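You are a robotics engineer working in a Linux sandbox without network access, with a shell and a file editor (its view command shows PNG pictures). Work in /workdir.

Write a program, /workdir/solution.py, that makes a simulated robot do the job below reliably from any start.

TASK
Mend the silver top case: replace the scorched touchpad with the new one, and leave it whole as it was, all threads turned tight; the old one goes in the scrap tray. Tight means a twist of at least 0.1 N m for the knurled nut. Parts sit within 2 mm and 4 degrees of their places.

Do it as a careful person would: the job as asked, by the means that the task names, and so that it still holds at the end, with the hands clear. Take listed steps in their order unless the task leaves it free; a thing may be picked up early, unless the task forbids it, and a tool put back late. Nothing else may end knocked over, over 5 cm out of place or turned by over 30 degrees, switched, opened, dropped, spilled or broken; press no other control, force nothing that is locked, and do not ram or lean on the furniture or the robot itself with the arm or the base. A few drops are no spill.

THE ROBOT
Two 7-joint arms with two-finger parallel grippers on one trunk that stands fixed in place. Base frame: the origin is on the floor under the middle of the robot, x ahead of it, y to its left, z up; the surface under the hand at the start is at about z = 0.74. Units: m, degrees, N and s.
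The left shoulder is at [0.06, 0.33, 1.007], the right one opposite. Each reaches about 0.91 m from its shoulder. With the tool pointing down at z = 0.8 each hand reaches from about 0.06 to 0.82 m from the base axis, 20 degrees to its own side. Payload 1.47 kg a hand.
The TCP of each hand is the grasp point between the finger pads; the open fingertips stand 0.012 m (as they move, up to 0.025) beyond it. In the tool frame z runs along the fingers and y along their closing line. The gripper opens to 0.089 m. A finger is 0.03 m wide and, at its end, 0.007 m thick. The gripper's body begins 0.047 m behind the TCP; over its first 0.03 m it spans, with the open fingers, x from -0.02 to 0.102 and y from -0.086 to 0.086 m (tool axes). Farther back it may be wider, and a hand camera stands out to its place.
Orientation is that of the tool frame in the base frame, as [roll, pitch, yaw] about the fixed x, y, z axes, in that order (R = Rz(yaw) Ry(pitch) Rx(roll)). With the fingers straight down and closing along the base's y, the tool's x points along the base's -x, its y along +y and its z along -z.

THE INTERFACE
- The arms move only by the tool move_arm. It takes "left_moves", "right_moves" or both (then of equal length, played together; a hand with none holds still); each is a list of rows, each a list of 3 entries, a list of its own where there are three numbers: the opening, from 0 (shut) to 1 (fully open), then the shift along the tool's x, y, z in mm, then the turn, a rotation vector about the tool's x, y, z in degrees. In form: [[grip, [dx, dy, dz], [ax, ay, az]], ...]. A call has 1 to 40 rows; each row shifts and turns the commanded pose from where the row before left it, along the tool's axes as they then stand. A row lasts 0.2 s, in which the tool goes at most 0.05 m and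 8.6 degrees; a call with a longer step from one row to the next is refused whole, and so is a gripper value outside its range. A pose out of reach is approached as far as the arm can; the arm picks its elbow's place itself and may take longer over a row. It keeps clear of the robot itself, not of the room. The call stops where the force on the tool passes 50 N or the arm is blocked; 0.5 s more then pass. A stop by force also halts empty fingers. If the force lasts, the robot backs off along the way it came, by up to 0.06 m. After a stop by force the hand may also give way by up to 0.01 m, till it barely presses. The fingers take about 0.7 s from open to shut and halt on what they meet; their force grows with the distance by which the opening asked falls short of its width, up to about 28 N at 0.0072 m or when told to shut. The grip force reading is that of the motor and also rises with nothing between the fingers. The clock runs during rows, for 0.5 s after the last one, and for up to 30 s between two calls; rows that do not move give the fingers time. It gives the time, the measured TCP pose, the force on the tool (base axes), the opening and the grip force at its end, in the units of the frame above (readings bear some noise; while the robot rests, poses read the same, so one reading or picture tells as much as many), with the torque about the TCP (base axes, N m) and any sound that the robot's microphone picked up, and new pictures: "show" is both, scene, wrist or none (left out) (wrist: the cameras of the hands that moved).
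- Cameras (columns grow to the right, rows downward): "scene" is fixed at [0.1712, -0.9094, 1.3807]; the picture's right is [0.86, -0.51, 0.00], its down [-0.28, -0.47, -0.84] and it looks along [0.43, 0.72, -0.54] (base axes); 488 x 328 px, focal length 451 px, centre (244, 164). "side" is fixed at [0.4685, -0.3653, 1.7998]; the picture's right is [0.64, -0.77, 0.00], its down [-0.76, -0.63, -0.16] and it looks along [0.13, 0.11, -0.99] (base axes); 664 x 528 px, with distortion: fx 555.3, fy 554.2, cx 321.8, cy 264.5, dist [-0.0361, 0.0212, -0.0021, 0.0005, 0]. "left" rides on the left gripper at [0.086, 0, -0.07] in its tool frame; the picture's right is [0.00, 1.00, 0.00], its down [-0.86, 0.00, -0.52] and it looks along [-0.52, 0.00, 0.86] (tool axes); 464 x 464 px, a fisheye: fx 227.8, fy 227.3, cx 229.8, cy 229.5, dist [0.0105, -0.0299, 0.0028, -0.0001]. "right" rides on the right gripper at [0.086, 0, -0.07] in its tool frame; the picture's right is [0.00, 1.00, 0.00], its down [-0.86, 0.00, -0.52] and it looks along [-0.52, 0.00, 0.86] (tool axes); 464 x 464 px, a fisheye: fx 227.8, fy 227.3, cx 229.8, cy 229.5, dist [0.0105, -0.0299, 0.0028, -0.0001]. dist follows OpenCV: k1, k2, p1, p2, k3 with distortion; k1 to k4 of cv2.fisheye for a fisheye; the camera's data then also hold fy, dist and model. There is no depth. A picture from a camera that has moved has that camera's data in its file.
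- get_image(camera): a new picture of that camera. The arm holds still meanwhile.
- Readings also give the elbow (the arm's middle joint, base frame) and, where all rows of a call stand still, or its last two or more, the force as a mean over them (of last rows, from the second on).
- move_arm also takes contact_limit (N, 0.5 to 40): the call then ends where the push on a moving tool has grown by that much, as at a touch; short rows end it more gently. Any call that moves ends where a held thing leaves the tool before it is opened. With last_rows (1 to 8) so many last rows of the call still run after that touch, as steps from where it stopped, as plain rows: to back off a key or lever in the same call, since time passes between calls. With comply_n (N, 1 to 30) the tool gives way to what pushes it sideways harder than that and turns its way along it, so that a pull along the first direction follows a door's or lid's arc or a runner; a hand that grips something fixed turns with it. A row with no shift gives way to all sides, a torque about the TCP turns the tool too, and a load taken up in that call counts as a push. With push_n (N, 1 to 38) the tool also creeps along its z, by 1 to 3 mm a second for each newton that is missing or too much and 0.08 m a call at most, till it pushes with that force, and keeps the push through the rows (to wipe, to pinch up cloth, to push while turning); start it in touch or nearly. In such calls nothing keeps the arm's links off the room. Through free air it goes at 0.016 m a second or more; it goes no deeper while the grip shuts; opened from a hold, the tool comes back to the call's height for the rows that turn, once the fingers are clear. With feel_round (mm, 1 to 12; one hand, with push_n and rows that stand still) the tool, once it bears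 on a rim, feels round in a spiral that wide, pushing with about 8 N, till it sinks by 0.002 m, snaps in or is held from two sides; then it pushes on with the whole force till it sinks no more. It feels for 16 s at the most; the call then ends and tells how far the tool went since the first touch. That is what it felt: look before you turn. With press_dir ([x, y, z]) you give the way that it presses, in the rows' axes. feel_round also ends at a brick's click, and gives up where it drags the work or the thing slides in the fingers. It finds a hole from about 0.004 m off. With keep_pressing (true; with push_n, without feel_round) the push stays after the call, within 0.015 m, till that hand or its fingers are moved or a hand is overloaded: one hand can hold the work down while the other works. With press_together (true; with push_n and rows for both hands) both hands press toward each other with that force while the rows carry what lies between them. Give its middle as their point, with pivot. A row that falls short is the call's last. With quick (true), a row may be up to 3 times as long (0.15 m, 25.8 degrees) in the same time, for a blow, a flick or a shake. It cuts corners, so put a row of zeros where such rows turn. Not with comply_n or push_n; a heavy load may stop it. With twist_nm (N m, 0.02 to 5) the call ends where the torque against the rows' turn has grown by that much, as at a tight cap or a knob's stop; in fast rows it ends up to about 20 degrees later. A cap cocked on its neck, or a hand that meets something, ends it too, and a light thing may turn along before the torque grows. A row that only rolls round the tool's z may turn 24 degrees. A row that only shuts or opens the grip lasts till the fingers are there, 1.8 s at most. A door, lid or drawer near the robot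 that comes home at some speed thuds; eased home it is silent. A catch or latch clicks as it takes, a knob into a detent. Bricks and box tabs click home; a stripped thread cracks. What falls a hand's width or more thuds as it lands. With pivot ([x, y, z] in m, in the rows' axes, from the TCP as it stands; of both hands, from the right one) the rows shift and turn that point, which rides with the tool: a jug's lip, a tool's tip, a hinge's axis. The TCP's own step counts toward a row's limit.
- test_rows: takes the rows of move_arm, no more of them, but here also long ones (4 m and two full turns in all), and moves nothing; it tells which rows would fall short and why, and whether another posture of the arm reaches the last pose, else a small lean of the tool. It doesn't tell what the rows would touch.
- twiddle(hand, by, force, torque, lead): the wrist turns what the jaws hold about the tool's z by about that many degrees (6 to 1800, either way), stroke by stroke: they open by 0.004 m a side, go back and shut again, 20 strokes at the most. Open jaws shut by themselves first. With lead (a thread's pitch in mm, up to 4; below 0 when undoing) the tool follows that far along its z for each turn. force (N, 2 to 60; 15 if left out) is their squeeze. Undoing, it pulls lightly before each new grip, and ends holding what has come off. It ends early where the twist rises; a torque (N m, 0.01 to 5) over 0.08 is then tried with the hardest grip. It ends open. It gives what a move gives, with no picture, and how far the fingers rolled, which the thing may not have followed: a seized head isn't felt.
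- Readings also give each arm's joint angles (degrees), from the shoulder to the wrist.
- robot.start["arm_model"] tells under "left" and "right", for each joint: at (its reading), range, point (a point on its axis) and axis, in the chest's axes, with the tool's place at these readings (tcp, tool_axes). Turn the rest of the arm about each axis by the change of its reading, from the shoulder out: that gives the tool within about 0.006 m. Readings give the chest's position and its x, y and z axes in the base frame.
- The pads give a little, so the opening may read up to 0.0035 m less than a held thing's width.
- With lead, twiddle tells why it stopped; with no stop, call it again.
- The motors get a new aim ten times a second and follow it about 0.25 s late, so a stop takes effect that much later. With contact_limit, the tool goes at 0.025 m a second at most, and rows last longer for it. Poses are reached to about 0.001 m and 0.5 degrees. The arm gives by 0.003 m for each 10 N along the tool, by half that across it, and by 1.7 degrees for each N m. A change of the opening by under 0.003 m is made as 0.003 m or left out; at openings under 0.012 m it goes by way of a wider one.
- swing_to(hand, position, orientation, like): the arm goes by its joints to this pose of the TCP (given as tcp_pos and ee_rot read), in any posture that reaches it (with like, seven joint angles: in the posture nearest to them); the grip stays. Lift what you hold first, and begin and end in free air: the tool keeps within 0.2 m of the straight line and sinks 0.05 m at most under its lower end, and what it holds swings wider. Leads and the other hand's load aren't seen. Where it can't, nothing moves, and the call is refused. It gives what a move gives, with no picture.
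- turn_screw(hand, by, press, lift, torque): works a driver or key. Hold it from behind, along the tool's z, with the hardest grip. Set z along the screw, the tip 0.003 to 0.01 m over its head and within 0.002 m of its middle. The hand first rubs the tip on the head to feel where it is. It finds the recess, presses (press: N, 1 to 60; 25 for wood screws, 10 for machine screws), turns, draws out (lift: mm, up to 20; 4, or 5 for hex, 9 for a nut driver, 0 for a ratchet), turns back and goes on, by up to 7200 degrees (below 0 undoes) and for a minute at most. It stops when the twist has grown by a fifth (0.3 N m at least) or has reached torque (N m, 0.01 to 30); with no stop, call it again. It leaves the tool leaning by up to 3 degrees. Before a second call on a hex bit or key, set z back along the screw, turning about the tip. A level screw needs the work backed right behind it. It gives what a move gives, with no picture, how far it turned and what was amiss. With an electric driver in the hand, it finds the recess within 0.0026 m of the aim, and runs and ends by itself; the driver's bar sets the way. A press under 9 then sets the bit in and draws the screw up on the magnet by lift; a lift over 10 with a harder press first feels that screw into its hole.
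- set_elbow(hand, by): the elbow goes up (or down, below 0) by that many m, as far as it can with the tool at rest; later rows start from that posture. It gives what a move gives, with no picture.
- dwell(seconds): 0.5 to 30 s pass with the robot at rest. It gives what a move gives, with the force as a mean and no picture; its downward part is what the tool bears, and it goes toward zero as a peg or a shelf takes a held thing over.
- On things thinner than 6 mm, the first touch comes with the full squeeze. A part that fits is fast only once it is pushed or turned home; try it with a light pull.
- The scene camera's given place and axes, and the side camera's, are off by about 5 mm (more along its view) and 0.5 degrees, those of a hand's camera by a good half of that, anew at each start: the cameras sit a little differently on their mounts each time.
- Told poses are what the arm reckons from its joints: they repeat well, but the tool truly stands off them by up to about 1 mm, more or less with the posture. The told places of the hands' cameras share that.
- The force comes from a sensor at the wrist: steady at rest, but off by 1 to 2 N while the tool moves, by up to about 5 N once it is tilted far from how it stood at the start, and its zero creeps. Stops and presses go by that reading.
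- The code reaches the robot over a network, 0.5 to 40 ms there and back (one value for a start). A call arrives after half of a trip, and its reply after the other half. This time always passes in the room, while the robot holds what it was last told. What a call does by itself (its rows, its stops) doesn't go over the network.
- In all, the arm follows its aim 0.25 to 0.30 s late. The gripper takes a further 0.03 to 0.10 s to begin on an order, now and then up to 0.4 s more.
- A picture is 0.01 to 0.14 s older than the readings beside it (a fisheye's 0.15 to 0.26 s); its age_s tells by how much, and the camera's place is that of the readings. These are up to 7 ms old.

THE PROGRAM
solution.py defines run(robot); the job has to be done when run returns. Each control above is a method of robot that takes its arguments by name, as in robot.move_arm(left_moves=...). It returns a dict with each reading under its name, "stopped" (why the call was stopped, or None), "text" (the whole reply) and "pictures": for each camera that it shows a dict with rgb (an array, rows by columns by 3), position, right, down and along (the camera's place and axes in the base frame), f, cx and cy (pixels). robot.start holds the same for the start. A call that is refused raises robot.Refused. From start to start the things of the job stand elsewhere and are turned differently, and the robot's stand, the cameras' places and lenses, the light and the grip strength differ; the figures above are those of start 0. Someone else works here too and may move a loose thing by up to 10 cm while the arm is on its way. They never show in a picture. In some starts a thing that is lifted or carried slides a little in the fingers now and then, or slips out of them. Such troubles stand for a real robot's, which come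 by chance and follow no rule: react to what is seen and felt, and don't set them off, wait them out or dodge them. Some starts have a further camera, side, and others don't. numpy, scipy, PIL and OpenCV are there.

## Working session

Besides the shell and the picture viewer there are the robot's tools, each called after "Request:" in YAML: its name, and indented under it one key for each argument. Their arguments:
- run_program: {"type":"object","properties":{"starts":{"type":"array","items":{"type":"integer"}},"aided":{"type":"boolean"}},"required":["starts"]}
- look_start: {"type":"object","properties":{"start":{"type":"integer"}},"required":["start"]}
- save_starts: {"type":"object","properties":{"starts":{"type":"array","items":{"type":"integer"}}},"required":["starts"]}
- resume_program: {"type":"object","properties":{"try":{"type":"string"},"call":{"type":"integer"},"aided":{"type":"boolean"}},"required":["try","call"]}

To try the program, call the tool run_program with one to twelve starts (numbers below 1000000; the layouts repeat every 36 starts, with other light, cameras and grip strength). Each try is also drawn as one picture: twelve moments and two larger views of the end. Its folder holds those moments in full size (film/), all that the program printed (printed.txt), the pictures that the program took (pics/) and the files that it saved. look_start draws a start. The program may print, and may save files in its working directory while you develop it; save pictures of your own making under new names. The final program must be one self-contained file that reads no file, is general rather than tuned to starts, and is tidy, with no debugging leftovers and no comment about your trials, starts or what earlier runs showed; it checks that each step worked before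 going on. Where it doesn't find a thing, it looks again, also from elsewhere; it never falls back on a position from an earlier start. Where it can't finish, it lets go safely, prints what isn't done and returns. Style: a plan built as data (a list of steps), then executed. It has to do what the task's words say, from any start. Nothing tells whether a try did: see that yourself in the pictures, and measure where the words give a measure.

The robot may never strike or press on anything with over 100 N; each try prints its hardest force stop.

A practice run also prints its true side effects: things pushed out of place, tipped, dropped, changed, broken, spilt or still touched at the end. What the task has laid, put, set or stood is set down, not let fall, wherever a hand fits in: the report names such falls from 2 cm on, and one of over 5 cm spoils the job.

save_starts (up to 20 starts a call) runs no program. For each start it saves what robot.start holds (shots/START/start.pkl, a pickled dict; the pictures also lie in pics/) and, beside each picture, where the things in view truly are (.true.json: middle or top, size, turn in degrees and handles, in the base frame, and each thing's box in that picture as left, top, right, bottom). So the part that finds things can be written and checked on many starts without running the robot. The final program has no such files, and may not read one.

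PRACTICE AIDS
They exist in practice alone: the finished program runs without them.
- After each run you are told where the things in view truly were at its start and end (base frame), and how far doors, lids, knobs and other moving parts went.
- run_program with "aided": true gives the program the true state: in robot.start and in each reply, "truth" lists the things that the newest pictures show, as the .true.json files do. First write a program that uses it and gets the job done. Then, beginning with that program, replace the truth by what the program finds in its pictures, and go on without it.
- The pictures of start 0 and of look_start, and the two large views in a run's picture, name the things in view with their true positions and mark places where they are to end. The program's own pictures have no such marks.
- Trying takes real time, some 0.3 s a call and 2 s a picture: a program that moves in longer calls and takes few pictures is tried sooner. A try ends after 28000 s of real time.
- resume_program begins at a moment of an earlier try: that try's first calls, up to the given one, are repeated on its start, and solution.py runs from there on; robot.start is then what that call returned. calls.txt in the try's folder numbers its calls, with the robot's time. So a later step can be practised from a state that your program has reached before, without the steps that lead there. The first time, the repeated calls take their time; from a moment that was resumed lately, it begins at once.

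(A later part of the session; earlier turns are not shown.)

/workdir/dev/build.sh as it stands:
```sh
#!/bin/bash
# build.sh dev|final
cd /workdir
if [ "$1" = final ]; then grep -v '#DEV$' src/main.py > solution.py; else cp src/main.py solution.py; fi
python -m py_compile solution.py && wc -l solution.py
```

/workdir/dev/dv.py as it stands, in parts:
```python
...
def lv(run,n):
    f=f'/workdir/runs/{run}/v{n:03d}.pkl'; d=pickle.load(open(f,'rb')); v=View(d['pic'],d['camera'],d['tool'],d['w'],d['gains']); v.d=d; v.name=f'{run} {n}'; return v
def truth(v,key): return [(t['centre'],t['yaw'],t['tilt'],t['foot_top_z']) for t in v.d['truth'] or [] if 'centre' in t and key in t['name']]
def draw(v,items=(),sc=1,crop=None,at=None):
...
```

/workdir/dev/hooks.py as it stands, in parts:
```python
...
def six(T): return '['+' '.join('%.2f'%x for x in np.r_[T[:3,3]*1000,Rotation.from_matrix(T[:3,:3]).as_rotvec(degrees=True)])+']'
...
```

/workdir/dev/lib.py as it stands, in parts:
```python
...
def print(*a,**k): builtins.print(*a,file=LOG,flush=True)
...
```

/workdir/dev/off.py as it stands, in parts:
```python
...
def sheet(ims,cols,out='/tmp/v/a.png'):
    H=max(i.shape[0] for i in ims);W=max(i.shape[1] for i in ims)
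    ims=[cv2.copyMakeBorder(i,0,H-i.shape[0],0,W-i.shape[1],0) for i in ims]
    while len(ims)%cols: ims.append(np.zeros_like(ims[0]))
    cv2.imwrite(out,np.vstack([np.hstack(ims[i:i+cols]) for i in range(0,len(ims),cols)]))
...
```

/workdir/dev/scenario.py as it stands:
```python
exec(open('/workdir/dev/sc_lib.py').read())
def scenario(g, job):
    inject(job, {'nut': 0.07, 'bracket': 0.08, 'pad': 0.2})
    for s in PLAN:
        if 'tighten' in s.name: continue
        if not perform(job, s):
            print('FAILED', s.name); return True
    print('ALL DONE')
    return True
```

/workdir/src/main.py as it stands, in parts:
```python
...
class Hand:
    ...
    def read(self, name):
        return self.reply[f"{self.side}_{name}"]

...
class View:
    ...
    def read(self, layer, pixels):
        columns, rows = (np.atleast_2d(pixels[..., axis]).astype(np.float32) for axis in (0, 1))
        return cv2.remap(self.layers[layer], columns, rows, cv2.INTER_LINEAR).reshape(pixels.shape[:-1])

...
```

Request:
run_program:
  starts: [127,128,129,130,131,132,133,134,135,136]
  aided: true

```text
start 127: the program ran to its end; ended at 737 s after 646 calls; force stops 0; side effects: none; picture: runs/031_start127/film.png
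truly, at the start (base frame, m): new touchpad middle [0.646, -0.567, 0.746], turned -109.0 degrees; touchpad bracket middle [0.554, -0.3, 0.756], turned -90.0 degrees; knurled nut middle [0.554, -0.23, 0.758], turned -90.0 degrees; knurled nut middle [0.554, -0.37, 0.758], turned -90.0 degrees; scorched touchpad middle [0.57, -0.3, 0.753], turned -90.0 degrees; scrap tray top [0.69, 0.01, 0.744], turned -90.0 degrees; pink foam rest middle [0.565, -0.575, 0.745], turned -90.0 degrees
truly, at the end (base frame, m): new touchpad middle [0.57, -0.299, 0.753], turned -90.0 degrees; touchpad bracket middle [0.554, -0.3, 0.756], turned -90.0 degrees; knurled nut middle [0.554, -0.229, 0.762], turned -97.0 degrees; knurled nut middle [0.554, -0.369, 0.762], turned -53.0 degrees; scorched touchpad middle [0.692, 0.013, 0.75], turned -90.0 degrees; scrap tray top [0.69, 0.01, 0.744], turned -90.0 degrees; silver top case middle [0.64, -0.299, 0.752], turned -90.0 degrees; scrap tray middle [0.69, 0.01, 0.752], turned -90.0 degrees; pink foam rest middle [0.565, -0.575, 0.745], turned -90.0 degrees; touchpad leaflet middle [0.927, -0.368, 0.873], turned -91.0 degrees
take off the right nut: injected
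take off the right nut: injected
take off the left nut: injected
take off the bracket: injected
take off the bracket: injected
put the scorched touchpad in the scrap tray: injected
put the scorched touchpad in the scrap tray: injected
put the scorched touchpad in the scrap tray: injected
fit the bracket: injected
fit the bracket: injected
fit the bracket: injected
start the right nut on its stud: injected
start the right nut on its stud: injected
start the right nut on its stud: injected
ALL DONE

start 128: the program ran to its end; ended at 813 s after 702 calls; force stops 0; side effects: none; picture: runs/031_start128/film.png
truly, at the start (base frame, m): new touchpad middle [0.451, -0.601, 0.746], turned 8.0 degrees; touchpad bracket middle [0.554, -0.3, 0.756], turned -90.0 degrees; knurled nut middle [0.554, -0.23, 0.758], turned -90.0 degrees; knurled nut middle [0.554, -0.37, 0.758], turned -90.0 degrees; scorched touchpad middle [0.57, -0.3, 0.753], turned -90.0 degrees; scrap tray top [0.69, 0.01, 0.744], turned -90.0 degrees; scrap tray middle [0.69, 0.01, 0.752], turned -90.0 degrees; pink foam rest middle [0.565, -0.575, 0.745], turned -90.0 degrees; silver top case middle [0.64, -0.3, 0.752], turned -90.0 degrees
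truly, at the end (base frame, m): new touchpad middle [0.57, -0.3, 0.753], turned -90.0 degrees; touchpad bracket middle [0.554, -0.301, 0.756], turned -90.0 degrees; knurled nut middle [0.554, -0.23, 0.762], turned -23.0 degrees; knurled nut middle [0.554, -0.37, 0.762], turned -75.0 degrees; scorched touchpad middle [0.691, 0.012, 0.75], turned -90.0 degrees; scrap tray top [0.69, 0.01, 0.744], turned -90.0 degrees; silver top case middle [0.64, -0.3, 0.752], turned -90.0 degrees; scrap tray middle [0.69, 0.01, 0.752], turned -90.0 degrees; touchpad leaflet middle [0.888, -0.25, 0.873], turned -87.0 degrees; pink foam rest middle [0.565, -0.575, 0.745], turned -90.0 degrees
take off the right nut: injected
take off the left nut: injected
take off the left nut: injected
put the scorched touchpad in the scrap tray: injected
fit the new touchpad: injected
fit the new touchpad: injected
fit the new touchpad: the part slipped out of the fingers
fit the new touchpad: injected
fit the bracket: injected
fit the bracket: injected
fit the bracket: the part slipped out of the fingers
fit the bracket: injected
start the right nut on its stud: injected
ALL DONE

start 129: the program ran to its end; ended at 764 s after 677 calls; force stops 0; side effects: none; picture: runs/031_start129/film.png
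truly, at the start (base frame, m): new touchpad middle [0.629, -0.528, 0.746], turned -163.0 degrees; touchpad bracket middle [0.504, -0.25, 0.756], turned -90.0 degrees; knurled nut middle [0.504, -0.18, 0.758], turned -90.0 degrees; knurled nut middle [0.504, -0.32, 0.758], turned -90.0 degrees; scorched touchpad middle [0.52, -0.25, 0.753], turned -90.0 degrees; scrap tray top [0.64, 0.06, 0.744], turned -90.0 degrees; pink foam rest middle [0.515, -0.525, 0.745], turned -90.0 degrees; silver top case middle [0.59, -0.25, 0.752], turned -90.0 degrees; scrap tray middle [0.64, 0.06, 0.752], turned -90.0 degrees
truly, at the end (base frame, m): new touchpad middle [0.519, -0.25, 0.753], turned -90.0 degrees; touchpad bracket middle [0.503, -0.25, 0.756], turned -90.0 degrees; knurled nut middle [0.503, -0.18, 0.762], turned -111.0 degrees; knurled nut middle [0.503, -0.32, 0.762], turned -65.0 degrees; scorched touchpad middle [0.642, 0.045, 0.75], turned -94.0 degrees; scrap tray top [0.64, 0.06, 0.744], turned -90.0 degrees; silver top case middle [0.589, -0.25, 0.752], turned -90.0 degrees; scrap tray middle [0.64, 0.06, 0.752], turned -90.0 degrees; touchpad leaflet middle [0.84, -0.283, 0.873], turned -92.0 degrees; pink foam rest middle [0.515, -0.525, 0.745], turned -90.0 degrees
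take off the right nut: injected
take off the right nut: injected
take off the left nut: injected
take off the left nut: injected
take off the left nut: injected
take off the bracket: injected
put the scorched touchpad in the scrap tray: injected
put the scorched touchpad in the scrap tray: injected
put the scorched touchpad in the scrap tray: injected
fit the new touchpad: injected
fit the new touchpad: injected
fit the new touchpad: injected
start the left nut on its stud: injected
start the left nut on its stud: injected
ALL DONE

start 130: the program ran to its end; ended at 773 s after 710 calls; force stops 0; side effects: none; picture: runs/031_start130/film.png
truly, at the start (base frame, m): new touchpad middle [0.631, -0.695, 0.746], turned 118.0 degrees; touchpad bracket middle [0.504, -0.4, 0.756], turned -90.0 degrees; knurled nut middle [0.504, -0.33, 0.758], turned -90.0 degrees; knurled nut middle [0.504, -0.47, 0.758], turned -90.0 degrees; scorched touchpad middle [0.52, -0.4, 0.753], turned -90.0 degrees; scrap tray top [0.64, -0.09, 0.744], turned -90.0 degrees; scrap tray middle [0.64, -0.09, 0.752], turned -90.0 degrees; pink foam rest middle [0.515, -0.675, 0.745], turned -90.0 degrees; silver top case middle [0.59, -0.4, 0.752], turned -90.0 degrees
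truly, at the end (base frame, m): new touchpad middle [0.521, -0.399, 0.753], turned -90.0 degrees; touchpad bracket middle [0.505, -0.399, 0.756], turned -90.0 degrees; knurled nut middle [0.504, -0.329, 0.763], turned -146.0 degrees; knurled nut middle [0.504, -0.469, 0.762], turned -29.0 degrees; scorched touchpad middle [0.641, -0.087, 0.75], turned -90.0 degrees; scrap tray top [0.64, -0.09, 0.744], turned -90.0 degrees; silver top case middle [0.59, -0.399, 0.752], turned -90.0 degrees; scrap tray middle [0.64, -0.09, 0.752], turned -90.0 degrees; touchpad leaflet middle [0.868, -0.463, 0.873], turned -92.0 degrees; pink foam rest middle [0.515, -0.675, 0.745], turned -90.0 degrees
take off the right nut: injected
take off the right nut: injected
take off the right nut: injected
take off the left nut: injected
take off the left nut: injected
take off the left nut: injected
take off the bracket: injected
put the scorched touchpad in the scrap tray: injected
put the scorched touchpad in the scrap tray: injected
fit the new touchpad: injected
fit the bracket: injected
fit the bracket: injected
fit the bracket: injected
start the right nut on its stud: injected
start the right nut on its stud: injected
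start the left nut on its stud: injected
ALL DONE

start 131: the program ran to its end; ended at 1199 s after 914 calls; force stops 0; side effects: none; picture: runs/031_start131/film.png
truly, at the start (base frame, m): new touchpad middle [0.392, -0.57, 0.754], turned 42.0 degrees; touchpad bracket middle [0.504, -0.35, 0.756], turned -90.0 degrees; knurled nut middle [0.504, -0.28, 0.758], turned -90.0 degrees; knurled nut middle [0.504, -0.42, 0.758], turned -90.0 degrees; scorched touchpad middle [0.52, -0.35, 0.753], turned -90.0 degrees; scrap tray top [0.64, -0.04, 0.744], turned -90.0 degrees; scrap tray middle [0.64, -0.04, 0.752], turned -90.0 degrees; pink foam rest middle [0.427, -0.554, 0.745], turned -80.0 degrees; silver top case middle [0.59, -0.35, 0.752], turned -90.0 degrees
truly, at the end (base frame, m): new touchpad middle [0.392, -0.57, 0.754], turned 42.0 degrees; touchpad bracket middle [0.514, -0.351, 0.762], turned -89.0 degrees; knurled nut middle [0.503, -0.24, 0.752], turned 158.0 degrees; knurled nut middle [0.505, -0.463, 0.752], turned 119.0 degrees; scorched touchpad middle [0.521, -0.349, 0.753], turned -90.0 degrees; scrap tray top [0.64, -0.04, 0.744], turned -90.0 degrees; pink foam rest middle [0.427, -0.554, 0.745], turned -80.0 degrees; silver top case middle [0.591, -0.349, 0.752], turned -90.0 degrees
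take off the left nut: injected
take off the bracket: injected
take off the bracket: the bracket is nowhere to be seen
take off the bracket: the bracket is nowhere to be seen
take off the bracket: the bracket is nowhere to be seen
take off the bracket: the bracket is nowhere to be seen
take off the bracket: the bracket is nowhere to be seen
take off the bracket: the bracket is nowhere to be seen
take off the bracket: the bracket is nowhere to be seen
take off the bracket: the bracket is nowhere to be seen
take off the bracket: the bracket is nowhere to be seen
take off the bracket: the bracket is nowhere to be seen
take off the bracket: the bracket is nowhere to be seen
FAILED take off the bracket

start 132: the program ran to its end; ended at 936 s after 790 calls; force stops 0; side effects: none; picture: runs/031_start132/film.png
truly, at the start (base frame, m): new touchpad middle [0.5, -0.623, 0.752], turned 136.0 degrees; touchpad bracket middle [0.504, -0.3, 0.756], turned -90.0 degrees; knurled nut middle [0.504, -0.23, 0.758], turned -90.0 degrees; knurled nut middle [0.504, -0.37, 0.758], turned -90.0 degrees; scorched touchpad middle [0.52, -0.3, 0.753], turned -90.0 degrees; scrap tray top [0.64, 0.01, 0.744], turned -90.0 degrees; pink foam rest middle [0.559, -0.605, 0.745], turned -88.0 degrees; scrap tray middle [0.64, 0.01, 0.752], turned -90.0 degrees; silver top case middle [0.59, -0.3, 0.752], turned -90.0 degrees
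truly, at the end (base frame, m): new touchpad middle [0.521, -0.299, 0.753], turned -90.0 degrees; touchpad bracket middle [0.505, -0.3, 0.756], turned -90.0 degrees; knurled nut middle [0.505, -0.229, 0.762], turned -120.0 degrees; knurled nut middle [0.505, -0.369, 0.762], turned -139.0 degrees; scorched touchpad middle [0.639, 0.009, 0.75], turned -88.0 degrees; scrap tray top [0.64, 0.01, 0.744], turned -90.0 degrees; silver top case middle [0.591, -0.299, 0.752], turned -90.0 degrees; scrap tray middle [0.64, 0.01, 0.752], turned -90.0 degrees; touchpad leaflet middle [0.862, -0.366, 0.873], turned -90.0 degrees; pink foam rest middle [0.559, -0.605, 0.745], turned -89.0 degrees
take off the right nut: injected
take off the right nut: injected
take off the bracket: injected
take off the bracket: injected
take off the bracket: injected
put the scorched touchpad in the scrap tray: injected
put the scorched touchpad in the scrap tray: injected
put the scorched touchpad in the scrap tray: the scorched touchpad isn't where it just was
put the scorched touchpad in the scrap tray: the scorched touchpad isn't where it just was
put the scorched touchpad in the scrap tray: injected
fit the new touchpad: injected
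fit the new touchpad: injected
start the right nut on its stud: injected
start the right nut on its stud: injected
start the left nut on its stud: injected
start the left nut on its stud: injected
start the left nut on its stud: injected
ALL DONE

start 133: the program ran to its end; ended at 653 s after 553 calls; force stops 0; side effects: none; picture: runs/031_start133/film.png
truly, at the start (base frame, m): new touchpad middle [0.636, -0.662, 0.746], turned 54.0 degrees; touchpad bracket middle [0.504, -0.35, 0.756], turned -90.0 degrees; knurled nut middle [0.504, -0.28, 0.758], turned -90.0 degrees; knurled nut middle [0.504, -0.42, 0.758], turned -90.0 degrees; scorched touchpad middle [0.52, -0.35, 0.753], turned -90.0 degrees; scrap tray top [0.64, -0.04, 0.744], turned -90.0 degrees; scrap tray middle [0.64, -0.04, 0.752], turned -90.0 degrees; silver top case middle [0.59, -0.35, 0.752], turned -90.0 degrees; pink foam rest middle [0.515, -0.625, 0.745], turned -90.0 degrees
truly, at the end (base frame, m): new touchpad middle [0.52, -0.35, 0.753], turned -90.0 degrees; touchpad bracket middle [0.504, -0.35, 0.756], turned -90.0 degrees; knurled nut middle [0.504, -0.28, 0.762], turned -95.0 degrees; knurled nut middle [0.504, -0.42, 0.762], turned -86.0 degrees; scorched touchpad middle [0.651, -0.041, 0.75], turned -90.0 degrees; scrap tray top [0.64, -0.04, 0.744], turned -90.0 degrees; silver top case middle [0.59, -0.35, 0.752], turned -90.0 degrees; scrap tray middle [0.64, -0.04, 0.752], turned -90.0 degrees; touchpad leaflet middle [0.86, -0.243, 0.873], turned -93.0 degrees; pink foam rest middle [0.515, -0.625, 0.745], turned -90.0 degrees
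take off the left nut: injected
take off the bracket: injected
take off the bracket: injected
put the scorched touchpad in the scrap tray: injected
put the scorched touchpad in the scrap tray: injected
put the scorched touchpad in the scrap tray: injected
fit the new touchpad: injected
fit the bracket: injected
start the right nut on its stud: injected
start the right nut on its stud: injected
start the right nut on its stud: injected
ALL DONE

start 134: the program ran to its end; ended at 1266 s after 932 calls; force stops 0; side effects: none; picture: runs/031_start134/film.png
truly, at the start (base frame, m): new touchpad middle [0.427, -0.629, 0.751], turned -137.0 degrees; touchpad bracket middle [0.554, -0.3, 0.756], turned -90.0 degrees; knurled nut middle [0.554, -0.23, 0.758], turned -90.0 degrees; knurled nut middle [0.554, -0.37, 0.758], turned -90.0 degrees; scorched touchpad middle [0.57, -0.3, 0.753], turned -90.0 degrees; scrap tray top [0.69, 0.01, 0.744], turned -90.0 degrees; scrap tray middle [0.69, 0.01, 0.752], turned -90.0 degrees; pink foam rest middle [0.513, -0.595, 0.745], turned -117.0 degrees; silver top case middle [0.64, -0.3, 0.752], turned -90.0 degrees
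truly, at the end (base frame, m): new touchpad middle [0.427, -0.629, 0.751], turned -137.0 degrees; touchpad bracket middle [0.564, -0.302, 0.762], turned -89.0 degrees; knurled nut middle [0.555, -0.187, 0.752], turned 134.0 degrees; knurled nut middle [0.553, -0.416, 0.752], turned 104.0 degrees; scorched touchpad middle [0.571, -0.3, 0.753], turned -90.0 degrees; scrap tray top [0.69, 0.01, 0.744], turned -90.0 degrees; pink foam rest middle [0.513, -0.595, 0.745], turned -117.0 degrees
take off the right nut: injected
take off the bracket: injected
take off the bracket: the bracket is nowhere to be seen
take off the bracket: the bracket is nowhere to be seen
take off the bracket: the bracket is nowhere to be seen
take off the bracket: the bracket is nowhere to be seen
take off the bracket: the bracket is nowhere to be seen
take off the bracket: the bracket is nowhere to be seen
take off the bracket: the bracket is nowhere to be seen
take off the bracket: the bracket is nowhere to be seen
take off the bracket: the bracket is nowhere to be seen
take off the bracket: the bracket is nowhere to be seen
take off the bracket: the bracket is nowhere to be seen
FAILED take off the bracket

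start 135: the program ran to its end; ended at 1186 s after 901 calls; force stops 0; side effects: none; picture: runs/031_start135/film.png
truly, at the start (base frame, m): new touchpad middle [0.6, -0.618, 0.756], turned -146.0 degrees; touchpad bracket middle [0.504, -0.35, 0.756], turned -90.0 degrees; knurled nut middle [0.504, -0.28, 0.758], turned -90.0 degrees; knurled nut middle [0.504, -0.42, 0.758], turned -90.0 degrees; scorched touchpad middle [0.52, -0.35, 0.753], turned -90.0 degrees; scrap tray top [0.64, -0.04, 0.744], turned -90.0 degrees; pink foam rest middle [0.579, -0.634, 0.745], turned -96.0 degrees; silver top case middle [0.59, -0.35, 0.752], turned -90.0 degrees; scrap tray middle [0.64, -0.04, 0.752], turned -90.0 degrees
truly, at the end (base frame, m): new touchpad middle [0.6, -0.618, 0.756], turned -146.0 degrees; touchpad bracket middle [0.508, -0.352, 0.756], turned -81.0 degrees; knurled nut middle [0.505, -0.234, 0.752], turned 107.0 degrees; knurled nut middle [0.504, -0.464, 0.752], turned 118.0 degrees; scorched touchpad middle [0.52, -0.35, 0.753], turned -90.0 degrees; scrap tray top [0.64, -0.04, 0.744], turned -90.0 degrees; scrap tray middle [0.64, -0.04, 0.752], turned -90.0 degrees
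take off the right nut: injected
take off the left nut: injected
take off the left nut: injected
take off the bracket: injected
take off the bracket: injected
take off the bracket: the bracket is nowhere to be seen
take off the bracket: the bracket is nowhere to be seen
take off the bracket: the bracket is nowhere to be seen
take off the bracket: the bracket is nowhere to be seen
take off the bracket: the bracket is nowhere to be seen
take off the bracket: the bracket is nowhere to be seen
take off the bracket: the bracket is nowhere to be seen
take off the bracket: the bracket is nowhere to be seen
take off the bracket: the bracket is nowhere to be seen
take off the bracket: the bracket is nowhere to be seen
FAILED take off the bracket

start 136: the program ran to its end; ended at 881 s after 774 calls; force stops 0; side effects: none; picture: runs/031_start136/film.png
truly, at the start (base frame, m): new touchpad middle [0.635, -0.502, 0.746], turned 160.0 degrees; touchpad bracket middle [0.504, -0.25, 0.756], turned -90.0 degrees; knurled nut middle [0.504, -0.18, 0.758], turned -90.0 degrees; knurled nut middle [0.504, -0.32, 0.758], turned -90.0 degrees; scorched touchpad middle [0.52, -0.25, 0.753], turned -90.0 degrees; scrap tray top [0.64, 0.06, 0.744], turned -90.0 degrees; pink foam rest middle [0.515, -0.525, 0.745], turned -90.0 degrees; silver top case middle [0.59, -0.25, 0.752], turned -90.0 degrees; scrap tray middle [0.64, 0.06, 0.752], turned -90.0 degrees
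truly, at the end (base frame, m): new touchpad middle [0.52, -0.249, 0.753], turned -90.0 degrees; touchpad bracket middle [0.504, -0.249, 0.756], turned -90.0 degrees; knurled nut middle [0.504, -0.179, 0.762], turned -147.0 degrees; knurled nut middle [0.504, -0.319, 0.762], turned -134.0 degrees; scorched touchpad middle [0.641, 0.061, 0.75], turned -90.0 degrees; scrap tray top [0.64, 0.06, 0.744], turned -90.0 degrees; silver top case middle [0.59, -0.249, 0.752], turned -90.0 degrees; scrap tray middle [0.64, 0.06, 0.752], turned -90.0 degrees; touchpad leaflet middle [0.855, -0.306, 0.873], turned -94.0 degrees; pink foam rest middle [0.515, -0.525, 0.745], turned -90.0 degrees
take off the right nut: injected
take off the left nut: injected
take off the bracket: injected
take off the bracket: injected
take off the bracket: injected
put the scorched touchpad in the scrap tray: injected
fit the new touchpad: injected
fit the new touchpad: injected
fit the bracket: injected
fit the bracket: the part slipped out of the fingers
fit the bracket: injected
fit the bracket: injected
start the right nut on its stud: injected
start the right nut on its stud: injected
start the right nut on its stud: injected
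start the right nut on its stud: the part slipped out of the fingers
start the left nut on its stud: injected
start the left nut on its stud: injected
ALL DONE
```

```bash
cd /workdir; for s in 131 134 135; do echo == $s; grep -A4 "INJECT bracket" runs/031_start$s/log.txt | tr -s ' ' | cut -c1-200 | grep -v drift; done; grep -h "INJECT bracket" runs/031*/log.txt runs/027*/log.txt | tr -s ' ' | sed 's/touchpad bracket//; s/INJECT bracket//' | awk '{x=$2; gsub(/\[/,"",x); if (x+0<45) print}' | cut -c1-150
```

```text
== 131
 261.4 INJECT bracket [31.69 0.24 21.39 0.11 -0.50 -0.01] w 0.0 [('touchpad bracket', [0.021, -0.001, 0.015], -86.0, 123, [0.75, 0.775])]
 261.4 TROUBLE take off the bracket injected
 263.9 STEP take off the bracket 1
 265.7 look 19 j7 -93.0
== 134
 275.2 INJECT bracket [31.36 -0.55 22.20 0.47 -0.40 0.39] w 0.0 [('touchpad bracket', [0.02, -0.001, 0.016], -87.0, 124, [0.75, 0.775])]
 275.2 TROUBLE take off the bracket injected
 277.5 STEP take off the bracket 1
 279.3 look 20 j7 -86.6
== 135
 295.2 INJECT bracket [-0.34 0.79 15.15 0.39 0.00 0.02] w 0.0 [('touchpad bracket', [-0.0, -0.001, 0.01], -90.0, 0, [0.751, 0.761])]
 295.2 TROUBLE take off the bracket injected
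 297.1 STEP take off the bracket 1
 298.9 look 21 j7 -93.7
 298.9 shows bracket [502.24 -348.74 750.31 -0.02 -0.00 0.08] [1. 1. 1. 1. 1. 1.]
--
 310.5 INJECT bracket [29.01 -0.92 18.84 0.57 -0.20 -0.08] w 0.0 [('touchpad bracket', [0.01, -0.002, 0.014], -85.0, 156, [0.75, 0.769])]
 310.5 TROUBLE take off the bracket injected
 312.4 STEP take off the bracket 2
 314.1 look 23 j7 -91.6
 270.6  [-0.05 0.58 9.00 0.60 0.10 0.04] w 0.0 [('', [-0.0, -0.001, 0.009], -90.0, 0, [0.751, 0.761])]
 586.7  [-0.08 0.37 18.18 -0.28 0.00 -0.22] w 0.0 [('', [0.0, -0.001, 0.009], -90.0, 0, [0.751, 0.761])]
 622.2  [0.55 -0.34 19.24 -0.14 -0.40 0.04] w 0.0 [('', [0.01, -0.001, 0.016], -90.0, 10, [0.756, 0.77])]
 586.5  [0.84 -0.20 19.75 0.07 -0.40 0.16] w 0.0 [('', [0.009, -0.002, 0.016], -90.0, 15, [0.755, 0.771])]
 261.4  [31.69 0.24 21.39 0.11 -0.50 -0.01] w 0.0 [('', [0.021, -0.001, 0.015], -86.0, 123, [0.75, 0.775])]
 247.9  [43.84 -0.47 19.24 0.63 0.20 -0.13] w 0.0 [('', [0.006, -0.003, 0.012], -76.0, 4, [0.748, 0.771])]
 510.5  [0.96 0.08 2.84 0.06 -0.00 0.08] w 0.0221 [('', [0.001, 0.0, 0.009], -90.0, 0, [0.751, 0.761])]
 513.5  [0.26 0.43 10.69 -0.04 -0.00 0.08] w 0.0 [('', [0.001, 0.0, 0.009], -90.0, 0, [0.751, 0.761])]
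 275.2  [31.36 -0.55 22.20 0.47 -0.40 0.39] w 0.0 [('', [0.02, -0.001, 0.016], -87.0, 124, [0.75, 0.775])]
 295.2  [-0.34 0.79 15.15 0.39 0.00 0.02] w 0.0 [('', [-0.0, -0.001, 0.01], -90.0, 0, [0.751, 0.761])]
 310.5  [29.01 -0.92 18.84 0.57 -0.20 -0.08] w 0.0 [('', [0.01, -0.002, 0.014], -85.0, 156, [0.75, 0.769])]
 280.9  [0.21 0.85 10.30 0.60 -0.00 -0.15] w 0.0 [('', [0.001, 0.0, 0.01], -90.0, 0, [0.751, 0.761])]
 296.9  [44.62 0.68 18.63 0.15 -0.00 -0.15] w 0.0 [('', [0.031, -0.002, 0.018], -86.0, 2, [0.758, 0.771])]
 602.3  [14.38 0.41 17.72 -0.16 0.00 -0.03] w 0.0 [('', [0.024, 0.001, 0.02], -85.0, 14, [0.757, 0.774])]
 475.1  [-0.09 -0.20 17.83 -0.21 -0.10 -0.17] w 0.0 [('', [0.006, -0.002, 0.009], -85.0, 0, [0.75, 0.761])]
 488.6  [6.43 -0.33 10.12 -0.20 0.09 5.34] w 0.0 [('', [0.007, -0.002, 0.009], -84.0, 0, [0.75, 0.761])]
 545.6  [29.47 0.56 17.48 0.02 -0.10 0.05] w 0.0 [('', [0.053, -0.001, 0.007], -90.0, 11, [0.747, 0.762])]
 246.1  [-0.71 -0.51 9.22 0.30 0.10 0.90] w 0.0 [('', [-0.001, 0.0, 0.008], -89.0, 0, [0.751, 0.761])]
 547.8  [-0.42 -0.59 17.88 0.10 0.20 0.14] w 0.0 [('', [-0.002, 0.001, 0.008], -90.0, 0, [0.751, 0.761])]
 248.4  [43.11 0.58 18.04 0.52 -0.20 0.96] w 0.0 [('', [0.011, -0.003, 0.015], -88.0, 18, [0.748, 0.777])]
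 576.7  [-0.38 0.09 19.09 0.32 -0.00 -0.09] w 0.0 [('', [0.01, -0.0, 0.016], -90.0, 10, [0.756, 0.77])]
 242.3  [0.06 0.83 18.00 0.24 0.10 0.80] w 0.0 [('', [0.0, 0.0, 0.009], -90.0, 0, [0.751, 0.761])]
 499.1  [1.51 0.07 23.56 -0.30 -0.60 -0.14] w 0.0 [('', [0.003, 0.001, 0.016], -90.0, 69, [0.75, 0.775])]
 292.4  [0.07 -0.36 15.31 0.14 -0.10 0.07] w 0.0 [('', [0.0, -0.001, 0.009], -90.0, 0, [0.751, 0.761])]
```

```bash
cd /workdir/dev; export PYTHONPATH=$PYTHONPATH:/workdir/dev; cat > /tmp/a.py <<'E'
from dv import *
ims=[]
for r,n in (('031_start131',19),('031_start134',20),('031_start135',23),('031_start131',20),('031_start134',21),('031_start135',24)):
    v=lv(r,n); t=truth(v,'bracket'); print(t, six(v.d['case']))
    ims.append(draw(v,sc=1.7,crop=300,at=t[0][0]))
sheet(ims,3)
E
python /tmp/a.py
```

```text
[([0.514, -0.351, 0.762], -89.0, 90, [0.75, 0.773])] [503.87 -349.07 746.88 0.00 -0.00 0.01]
[([0.564, -0.302, 0.762], -89.0, 90, [0.75, 0.773])] [555.08 -300.41 747.49 0.00 -0.00 -0.29]
[([0.508, -0.352, 0.756], -81.0, 180, [0.75, 0.762])] [503.29 -349.16 746.38 0.00 -0.00 0.08]
[([0.514, -0.351, 0.762], -89.0, 90, [0.75, 0.773])] [503.87 -349.07 746.88 0.00 -0.00 0.01]
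[([0.564, -0.302, 0.762], -89.0, 90, [0.75, 0.773])] [555.08 -300.41 747.49 0.00 -0.00 -0.29]
[([0.508, -0.352, 0.756], -81.0, 180, [0.75, 0.762])] [503.29 -349.16 746.38 0.00 -0.00 0.08]
```

View /tmp/v/a.png

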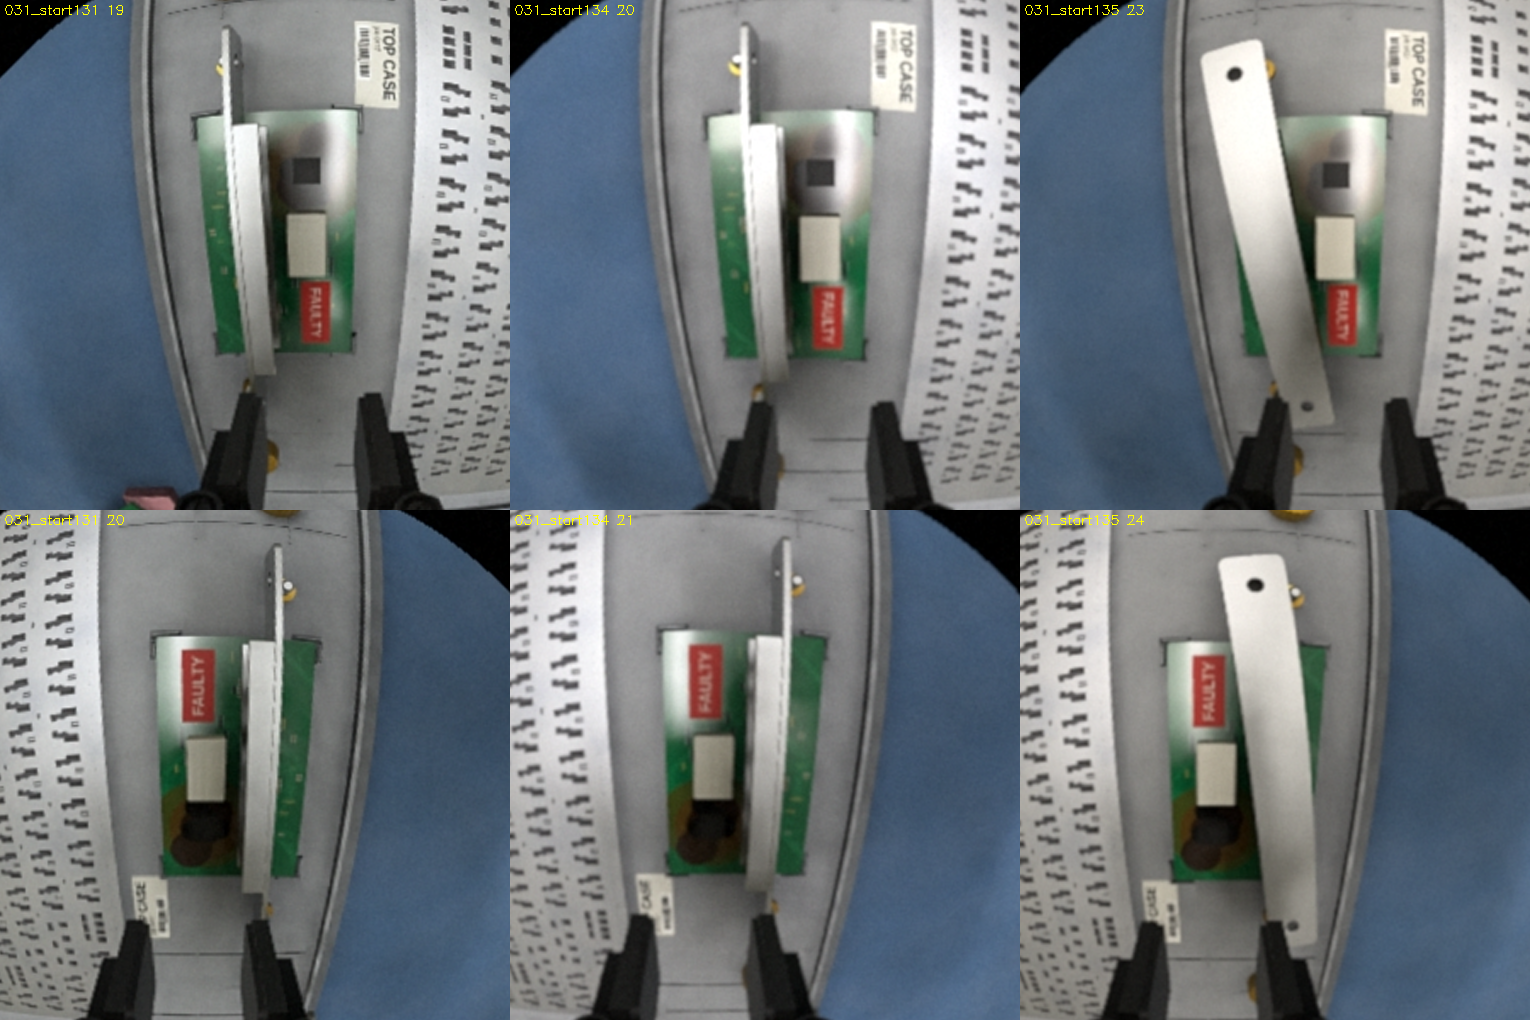

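```bash
cd /workdir; python - <<'E'
import glob,re
for f in sorted(glob.glob('runs/0*/log.txt')):
    L=open(f).read().split('\n')
    try: J=open(f.replace('log.txt','joints.txt')).read().split('\n')
    except: J=[]
    for i,l in enumerate(L):
        if 'TROUBLE' in l and 'slipped' in l:
            t=l.split()[0]
            print(f[5:-8],l.strip()[:70])
            js=[k for k,j in enumerate(J) if j.split() and j.split()[0]==t]
            if js:
                for j in J[js[0]-1:js[0]+1]: print('      ',re.sub(r'\[[^\]]*\] \[[^\]]*\] stopped','stopped',' '.join(j.split()))[:75])
            nx=[x for x in L[i:i+60] if 'FOUND' in x][:1]
            if nx: print('      ',re.sub(r'.*in case','',' '.join(nx[0].split()))[:150])
E
```

```text
015_start2 261.1 TROUBLE put the scorched touchpad in the scrap tray the part sli
        [18.59 0.01 1.30 -0.15 -3.73 -0.33] [([0.522, -0.25, 0.755], -91.0, 3)]
015_start2 287.0 TROUBLE put the scorched touchpad in the scrap tray the part sli
        [123.17 311.30 -2.41 -0.07 -0.67 0.51] [([0.629, 0.06, 0.75], -90.0, 0)]
020_start103 343.0 TROUBLE fit the new touchpad the part slipped out of the fingers
        [5.43 -188.48 2.62 9.85 1.79 -23.99] [([0.559, -0.49, 0.756], -114.0, 10)] lean 0
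025_start105 414.8 TROUBLE put the scorched touchpad in the scrap tray the part sli
       413.4 9 [0.6051, -0.1932, 0.8043] [176.2, -0.1, 91.3] [-9.9, 30.0, 26.3, 10
       414.8 4 [0.7016, -0.1204, 0.8025] [179.6, 0.3, 90.3] [4.0, 53.7, 23.2, 67.6
        [133.86 182.26 10.47 9.28 -0.65 -0.32] [([0.688, -0.12, 0.763], -90.0, 8)] lean 0
025_start105 442.9 TROUBLE put the scorched touchpad in the scrap tray the part sli
       441.6 8 [0.6989, -0.1244, 0.8103] [179.1, -9.4, 89.7] [-3.6, 50.5, 28.0, 75
       442.9 4 [0.6996, 0.0043, 0.8064] stopped in row 4 (right hand): the held th
        [133.58 265.03 10.27 -14.18 0.78 -0.12] [([0.688, -0.035, 0.762], -90.0, 14)] lean 0
025_start106 392.0 TROUBLE fit the new touchpad the part slipped out of the fingers
       389.7 1 [0.5517, -0.6816, 0.7707] [180.0, -0.5, 6.5] [-32.2, 39.6, -4.2, 94
       392.0 8 [0.5512, -0.682, 0.7953] stopped in row 8 (right hand): the held th
        [43.69 -277.43 -6.61 0.48 -0.69 -82.93] [([0.548, -0.677, 0.746], -173.0, 0)] lean 0
026_start104 268.2 TROUBLE take off the bracket the part slipped out of the fingers
       266.2 4 [0.5549, -0.3277, 0.7907] [180.0, -0.8, 89.8] [-20.7, 21.7, 21.1, 1
       268.2 6 [0.6422, -0.3279, 0.7903] stopped in row 6 (right hand): the held t
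        [78.88 0.12 3.57 0.69 0.00 0.21] [([0.633, -0.3, 0.755], -90.0, 0)] lean 0
026_start108 540.2 TROUBLE fit the new touchpad the part slipped out of the fingers
       538.7 1 [0.5882, -0.4647, 0.7767] [-172.3, -4.6, 26.5] [-24.7, 30.9, 8.5, 1
       540.2 8 [0.588, -0.4644, 0.7925] stopped in row 6 (right hand): the held th
        [79.31 -197.95 1.11 8.64 4.87 -63.75] [([0.584, -0.449, 0.754], -154.0, 10)] lean 0
026_start108 564.4 TROUBLE fit the new touchpad the part slipped out of the fingers
       563.1 1 [0.5881, -0.4635, 0.7764] [-171.5, -4.4, 25.9] [-25.6, 31.3, 9.4, 1
       564.4 8 [0.5884, -0.4634, 0.7904] stopped in row 5 (right hand): the held t
        [79.73 -196.00 1.37 9.22 4.97 -63.99] [([0.583, -0.448, 0.754], -154.0, 10)] lean 0
027_start119 416.5 TROUBLE put the scorched touchpad in the scrap tray the part sli
       415.0 9 [0.6446, -0.1644, 0.8078] [179.2, -1.8, 91.5] [-0.7, 37.6, 19.6, 93
       416.5 5 [0.7016, -0.1199, 0.8054] stopped in row 5 (right hand): the held t
        [136.08 175.58 5.16 0.48 -0.41 -1.93] [([0.691, -0.125, 0.758], -92.0, 0)] lean 0
027_start120 244.4 TROUBLE take off the left nut the part slipped out of the finger
       242.1 2 [0.5044, -0.1812, 0.7927] [-179.8, 0.2, -164.4] [-29.4, 24.0, 48.2,
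       244.4 13 [0.5049, -0.1503, 0.7929] stopped in row 10 (right hand): the held
        [-0.40 90.76 -1.19 -0.00 0.00 48.89] [([0.504, -0.16, 0.755], 137.0, 20), ([0.504, -0.368, 0.752], 104.0, 0)] lean 57
027_start120 641.9 TROUBLE start the right nut on its stud the part slipped out of 
       640.3 1 [0.5038, -0.3516, 0.7796] [-180.0, -0.2, 89.9] [-39.8, 17.9, 36.1, 
       641.9 7 [0.5038, -0.3512, 0.7968] stopped in row 7 (right hand): the held t
        [1.23 -99.63 -0.92 -0.00 -0.00 -0.05] [([0.505, -0.136, 0.752], 165.0, 0), ([0.505, -0.35, 0.752], 103.0, 0)] lean 0
031_start128 526.1 TROUBLE fit the new touchpad the part slipped out of the fingers
       524.5 2 [0.6057, -0.4702, 0.7961] [180.0, 0.0, 89.8] [-29.2, 31.3, 16.5, 10
       526.1 11 [0.6054, -0.3832, 0.7954] stopped in row 7 (right hand): the held 
        [45.94 -112.19 1.08 -0.05 -3.70 0.71] [([0.599, -0.413, 0.755], -90.0, 3)] lean 0
031_start128 650.7 TROUBLE fit the bracket the part slipped out of the fingers
       649.0 1 [0.6029, -0.3395, 0.7778] [-180.0, -1.8, 99.1] [-20.3, 30.9, 20.1, 
       650.7 6 [0.6029, -0.3387, 0.7931] stopped in row 6 (right hand): the held t
        [48.64 -5.91 3.39 0.25 0.00 0.35] [([0.603, -0.307, 0.755], -90.0, 15)] lean 0
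031_start136 574.5 TROUBLE fit the bracket the part slipped out of the fingers
       572.5 1 [0.5924, -0.2793, 0.7772] [179.8, -0.9, 90.3] [-11.5, 28.9, 17.5, 1
       574.5 6 [0.5915, -0.2795, 0.793] stopped in row 6 (right hand): the held th
        [87.83 -0.15 3.01 0.40 0.00 0.40] [([0.592, -0.249, 0.755], -90.0, 0)] lean 0
031_start136 742.8 TROUBLE start the right nut on its stud the part slipped out of 
       741.3 1 [0.5037, -0.3632, 0.7743] [-180.0, 0.1, 89.9] [-18.8, 15.7, 14.1, 1
       742.8 7 [0.5034, -0.3632, 0.7898] stopped in row 6 (right hand): the held t
        [1.12 -115.10 -1.07 -0.00 -0.00 0.03] [([0.503, -0.133, 0.752], 79.0, 0), ([0.505, -0.364, 0.752], 104.0, 0)] lean 0
```

```bash
cd /workdir; n=$(grep -n "isn't where" runs/031_start132/log.txt | head -1 | cut -d: -f1); sed -n "$((n-22)),$((n+34))p" runs/031_start132/log.txt | grep -v drift | tr -s ' ' | cut -c1-200
```

```text
 388.2 FOUND scorched touchpad [530.94 -296.35 748.75 0.57 -4.60 0.05] in case [27.17 3.52 1.69 0.57 -4.60 0.05] [([0.531, -0.296, 0.755], -90.0, 4)] lean 0
 391.7 look 36 j7 -55.5
 391.7 tray [640.79 8.13 740.06 0.00 0.00 0.00]
 391.7 in tray [[-139.0, -354.0, 6.0], [-139.0, -254.0, 7.0], [-81.0, -354.0, 11.0], [-81.0, -254.0, 12.0]]
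 395.3 look 37 j7 -85.7
 395.3 shows scorched touchpad [530.85 -296.40 749.13 0.76 -4.70 -0.10] [0.9 1. ]
 398.1 look 38 j7 -81.1
 398.1 shows scorched touchpad [530.70 -296.43 748.98 0.45 -4.75 0.13] [1. 1.]
 398.1 FOUND scorched touchpad [530.70 -296.43 748.98 0.45 -4.75 0.13] in case [26.93 3.43 1.92 0.45 -4.75 0.14] [([0.531, -0.296, 0.755], -90.0, 4)] lean 0
 414.2 INJECT scorched touchpad [137.11 207.09 30.22 0.05 0.20 -0.19] w 0.0 [('scorched touchpad', [0.138, 0.182, 0.01], -90.0, 13, [0.74, 0.774])]
 414.2 TROUBLE put the scorched touchpad in the scrap tray injected
 416.1 STEP put the scorched touchpad in the scrap tray 2
 418.8 look 39 j7 -63.0
 418.8 shows scorched touchpad [641.67 -123.08 750.89 -9.31 1.29 -0.38] [0.8 0.65]
 422.7 look 40 j7 -57.4
 422.7 shows scorched touchpad [641.67 -123.03 751.42 -9.79 0.53 -0.31] [0.6 0.47]
 422.7 shows scorched touchpad [641.37 -126.28 750.90 -7.71 0.81 -0.78] [0.86 0.41]
 422.7 TROUBLE put the scorched touchpad in the scrap tray the scorched touchpad isn't where it just was
 424.4 STEP put the scorched touchpad in the scrap tray 3
 427.3 look 41 j7 -65.7
 427.3 shows scorched touchpad [641.69 -119.60 750.53 -12.44 1.68 -0.37] [0.9 0.68]
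 431.1 look 42 j7 -56.0
 431.1 shows scorched touchpad [641.78 -119.52 750.97 -12.53 0.08 -0.21] [0.58 0.74]
 431.1 shows scorched touchpad [642.07 -116.87 752.77 -11.98 -3.80 0.42] [0.63 0.76]
 431.1 TROUBLE put the scorched touchpad in the scrap tray the scorched touchpad isn't where it just was
 432.2 STEP put the scorched touchpad in the scrap tray 4
 438.4 look 43 j7 106.3
 438.4 shows scorched touchpad [641.82 -118.78 750.26 -12.04 0.12 -0.15] [1. 1.]
 441.4 look 44 j7 110.9
 441.4 shows scorched touchpad [641.90 -118.79 750.48 -12.19 0.16 -0.06] [1. 1.]
 441.4 FOUND scorched touchpad [641.90 -118.79 750.48 -12.19 0.16 -0.06] in case [138.11 181.09 3.41 -12.19 0.15 -0.05] [([0.642, -0.118, 0.757], -90.0, 13)] lean 0
 447.8 look 45 j7 -57.3
 447.8 tray [639.79 10.13 740.06 0.00 0.00 0.00]
 447.8 in tray [[-27.0, -178.0, 21.0], [-27.0, -80.0, -0.0], [31.0, -178.0, 21.0], [31.0, -80.0, -0.0]]
 454.2 look 46 j7 106.3
 454.2 shows scorched touchpad [641.79 -119.11 750.32 -12.37 -0.36 -0.06] [1. 1.]
 457.4 look 47 j7 111.5
 457.4 shows scorched touchpad [641.79 -119.08 750.45 -12.40 -0.36 -0.07] [1. 1.]
 457.4 FOUND scorched touchpad [641.79 -119.08 750.45 -12.40 -0.36 -0.07] in case [138.00 180.80 3.39 -12.40 -0.36 -0.06] [([0.642, -0.118, 0.757], -90.0, 13)] lean 0
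 470.5 INJECT scorched touchpad [136.11 310.36 24.02 0.11 -0.40 0.00] w 0.0 [('scorched touchpad', [0.135, 0.309, 0.003], -88.0, 0, [0.744, 0.756])]
 470.5 TROUBLE put the scorched touchpad in the scrap tray injected
 472.4 STEP put the scorched touchpad in the scrap tray 5
 478.5 look 48 j7 -54.9
 478.5 shows scorched touchpad [639.00 9.78 745.06 0.36 -0.46 1.72] [1. 0.91]
 481.5 look 49 j7 -54.0
 481.5 shows scorched touchpad [638.88 9.83 744.38 -0.14 -0.09 1.70] [1. 0.74]
 481.5 FOUND scorched touchpad [638.88 9.83 744.38 -0.14 -0.09 1.70] in case [135.08 309.71 -2.69 -0.14 -0.09 1.71] [([0.639, 0.009, 0.75], -88.0, 0)] lean 0
```

```bash
cd /workdir; rm dev/scenario.py; dev/build.sh final; python -m pyflakes solution.py 2>&1 | head; python - <<'E'
import ast,re,collections
s=open('/workdir/solution.py').read(); t=ast.parse(s)
names=[]
for n in ast.walk(t):
    if isinstance(n,(ast.FunctionDef,ast.ClassDef)): names.append(n.name)
    if isinstance(n,ast.Name) and isinstance(n.ctx,ast.Store): names.append(n.id)
    if isinstance(n,ast.Attribute) and isinstance(n.ctx,ast.Store): names.append(n.attr)
    if isinstance(n,ast.alias): names.append(n.asname or n.name)
    if isinstance(n,ast.arg): names.append(n.arg)
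print([n for n in set(names) if len(re.findall(r'\b'+re.escape(n)+r'\b',s))<2])
print(max(len(l) for l in s.split('\n')), sum(len(l)>120 for l in s.split('\n')))
E
grep -n "open(\|D\.\|hooks\|truth\|pickle" solution.py; grep -n "#" solution.py | grep -v "# ----" | cut -c1-170
```

```text
1150 solution.py
python3.13: No module named pyflakes
['run']
125 6
346:# How far a fit may plausibly move a part: mm along its x, y, z and degrees about them.
455:# A part's frame is at the middle of its underside, with y along its length. The case's frame is on its
456:# floor midway between the studs, with x toward the keyboard. Seated parts are turned as the case is.
466:TIGHT_TORQUE, PROOF_TORQUE = 0.17, 0.13     # both above the 0.1 N m asked for
578:    spot: Callable          # (view, middle, half) -> poses where it may be
580:    spread: tuple           # how a fit may move it where it lies
581:    held_outlines: list     # those that the fingers leave in sight
582:    held_spread: tuple      # how it may slide between the fingers
583:    symmetry: float         # a turn after which it looks the same
584:    heights: tuple          # from which it can be made out
585:    stand_off: float        # how far ahead of the fingers it is best seen
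586:    width: float            # between the fingers
587:    grips: list             # poses of the fingertips in the part's frame, the better first
588:    corners: np.ndarray     # of its underside
589:    seat: np.ndarray        # its place in the case
590:    lip: float              # the height above its seat at which it meets the studs or the guides
591:    rest: np.ndarray        # where on the case it can wait
593:    lean: float = 0.0       # of a nut that isn't on its face; its frame stays level, with y along the lean
662:CLEARANCE = 6 * MM      # enough for a part that slides a little in the fingers
664:SHALLOW = 3.7 * MM      # a grip so much higher on a stray nut stays above the bracket's end
914:# Those that take a part begin with the open fingers over it.
999:            # A nut that has toppled lies with its top away from its stud.
1004:            # A bracket that leans on the studs reaches down to the touchpad with one edge.
```

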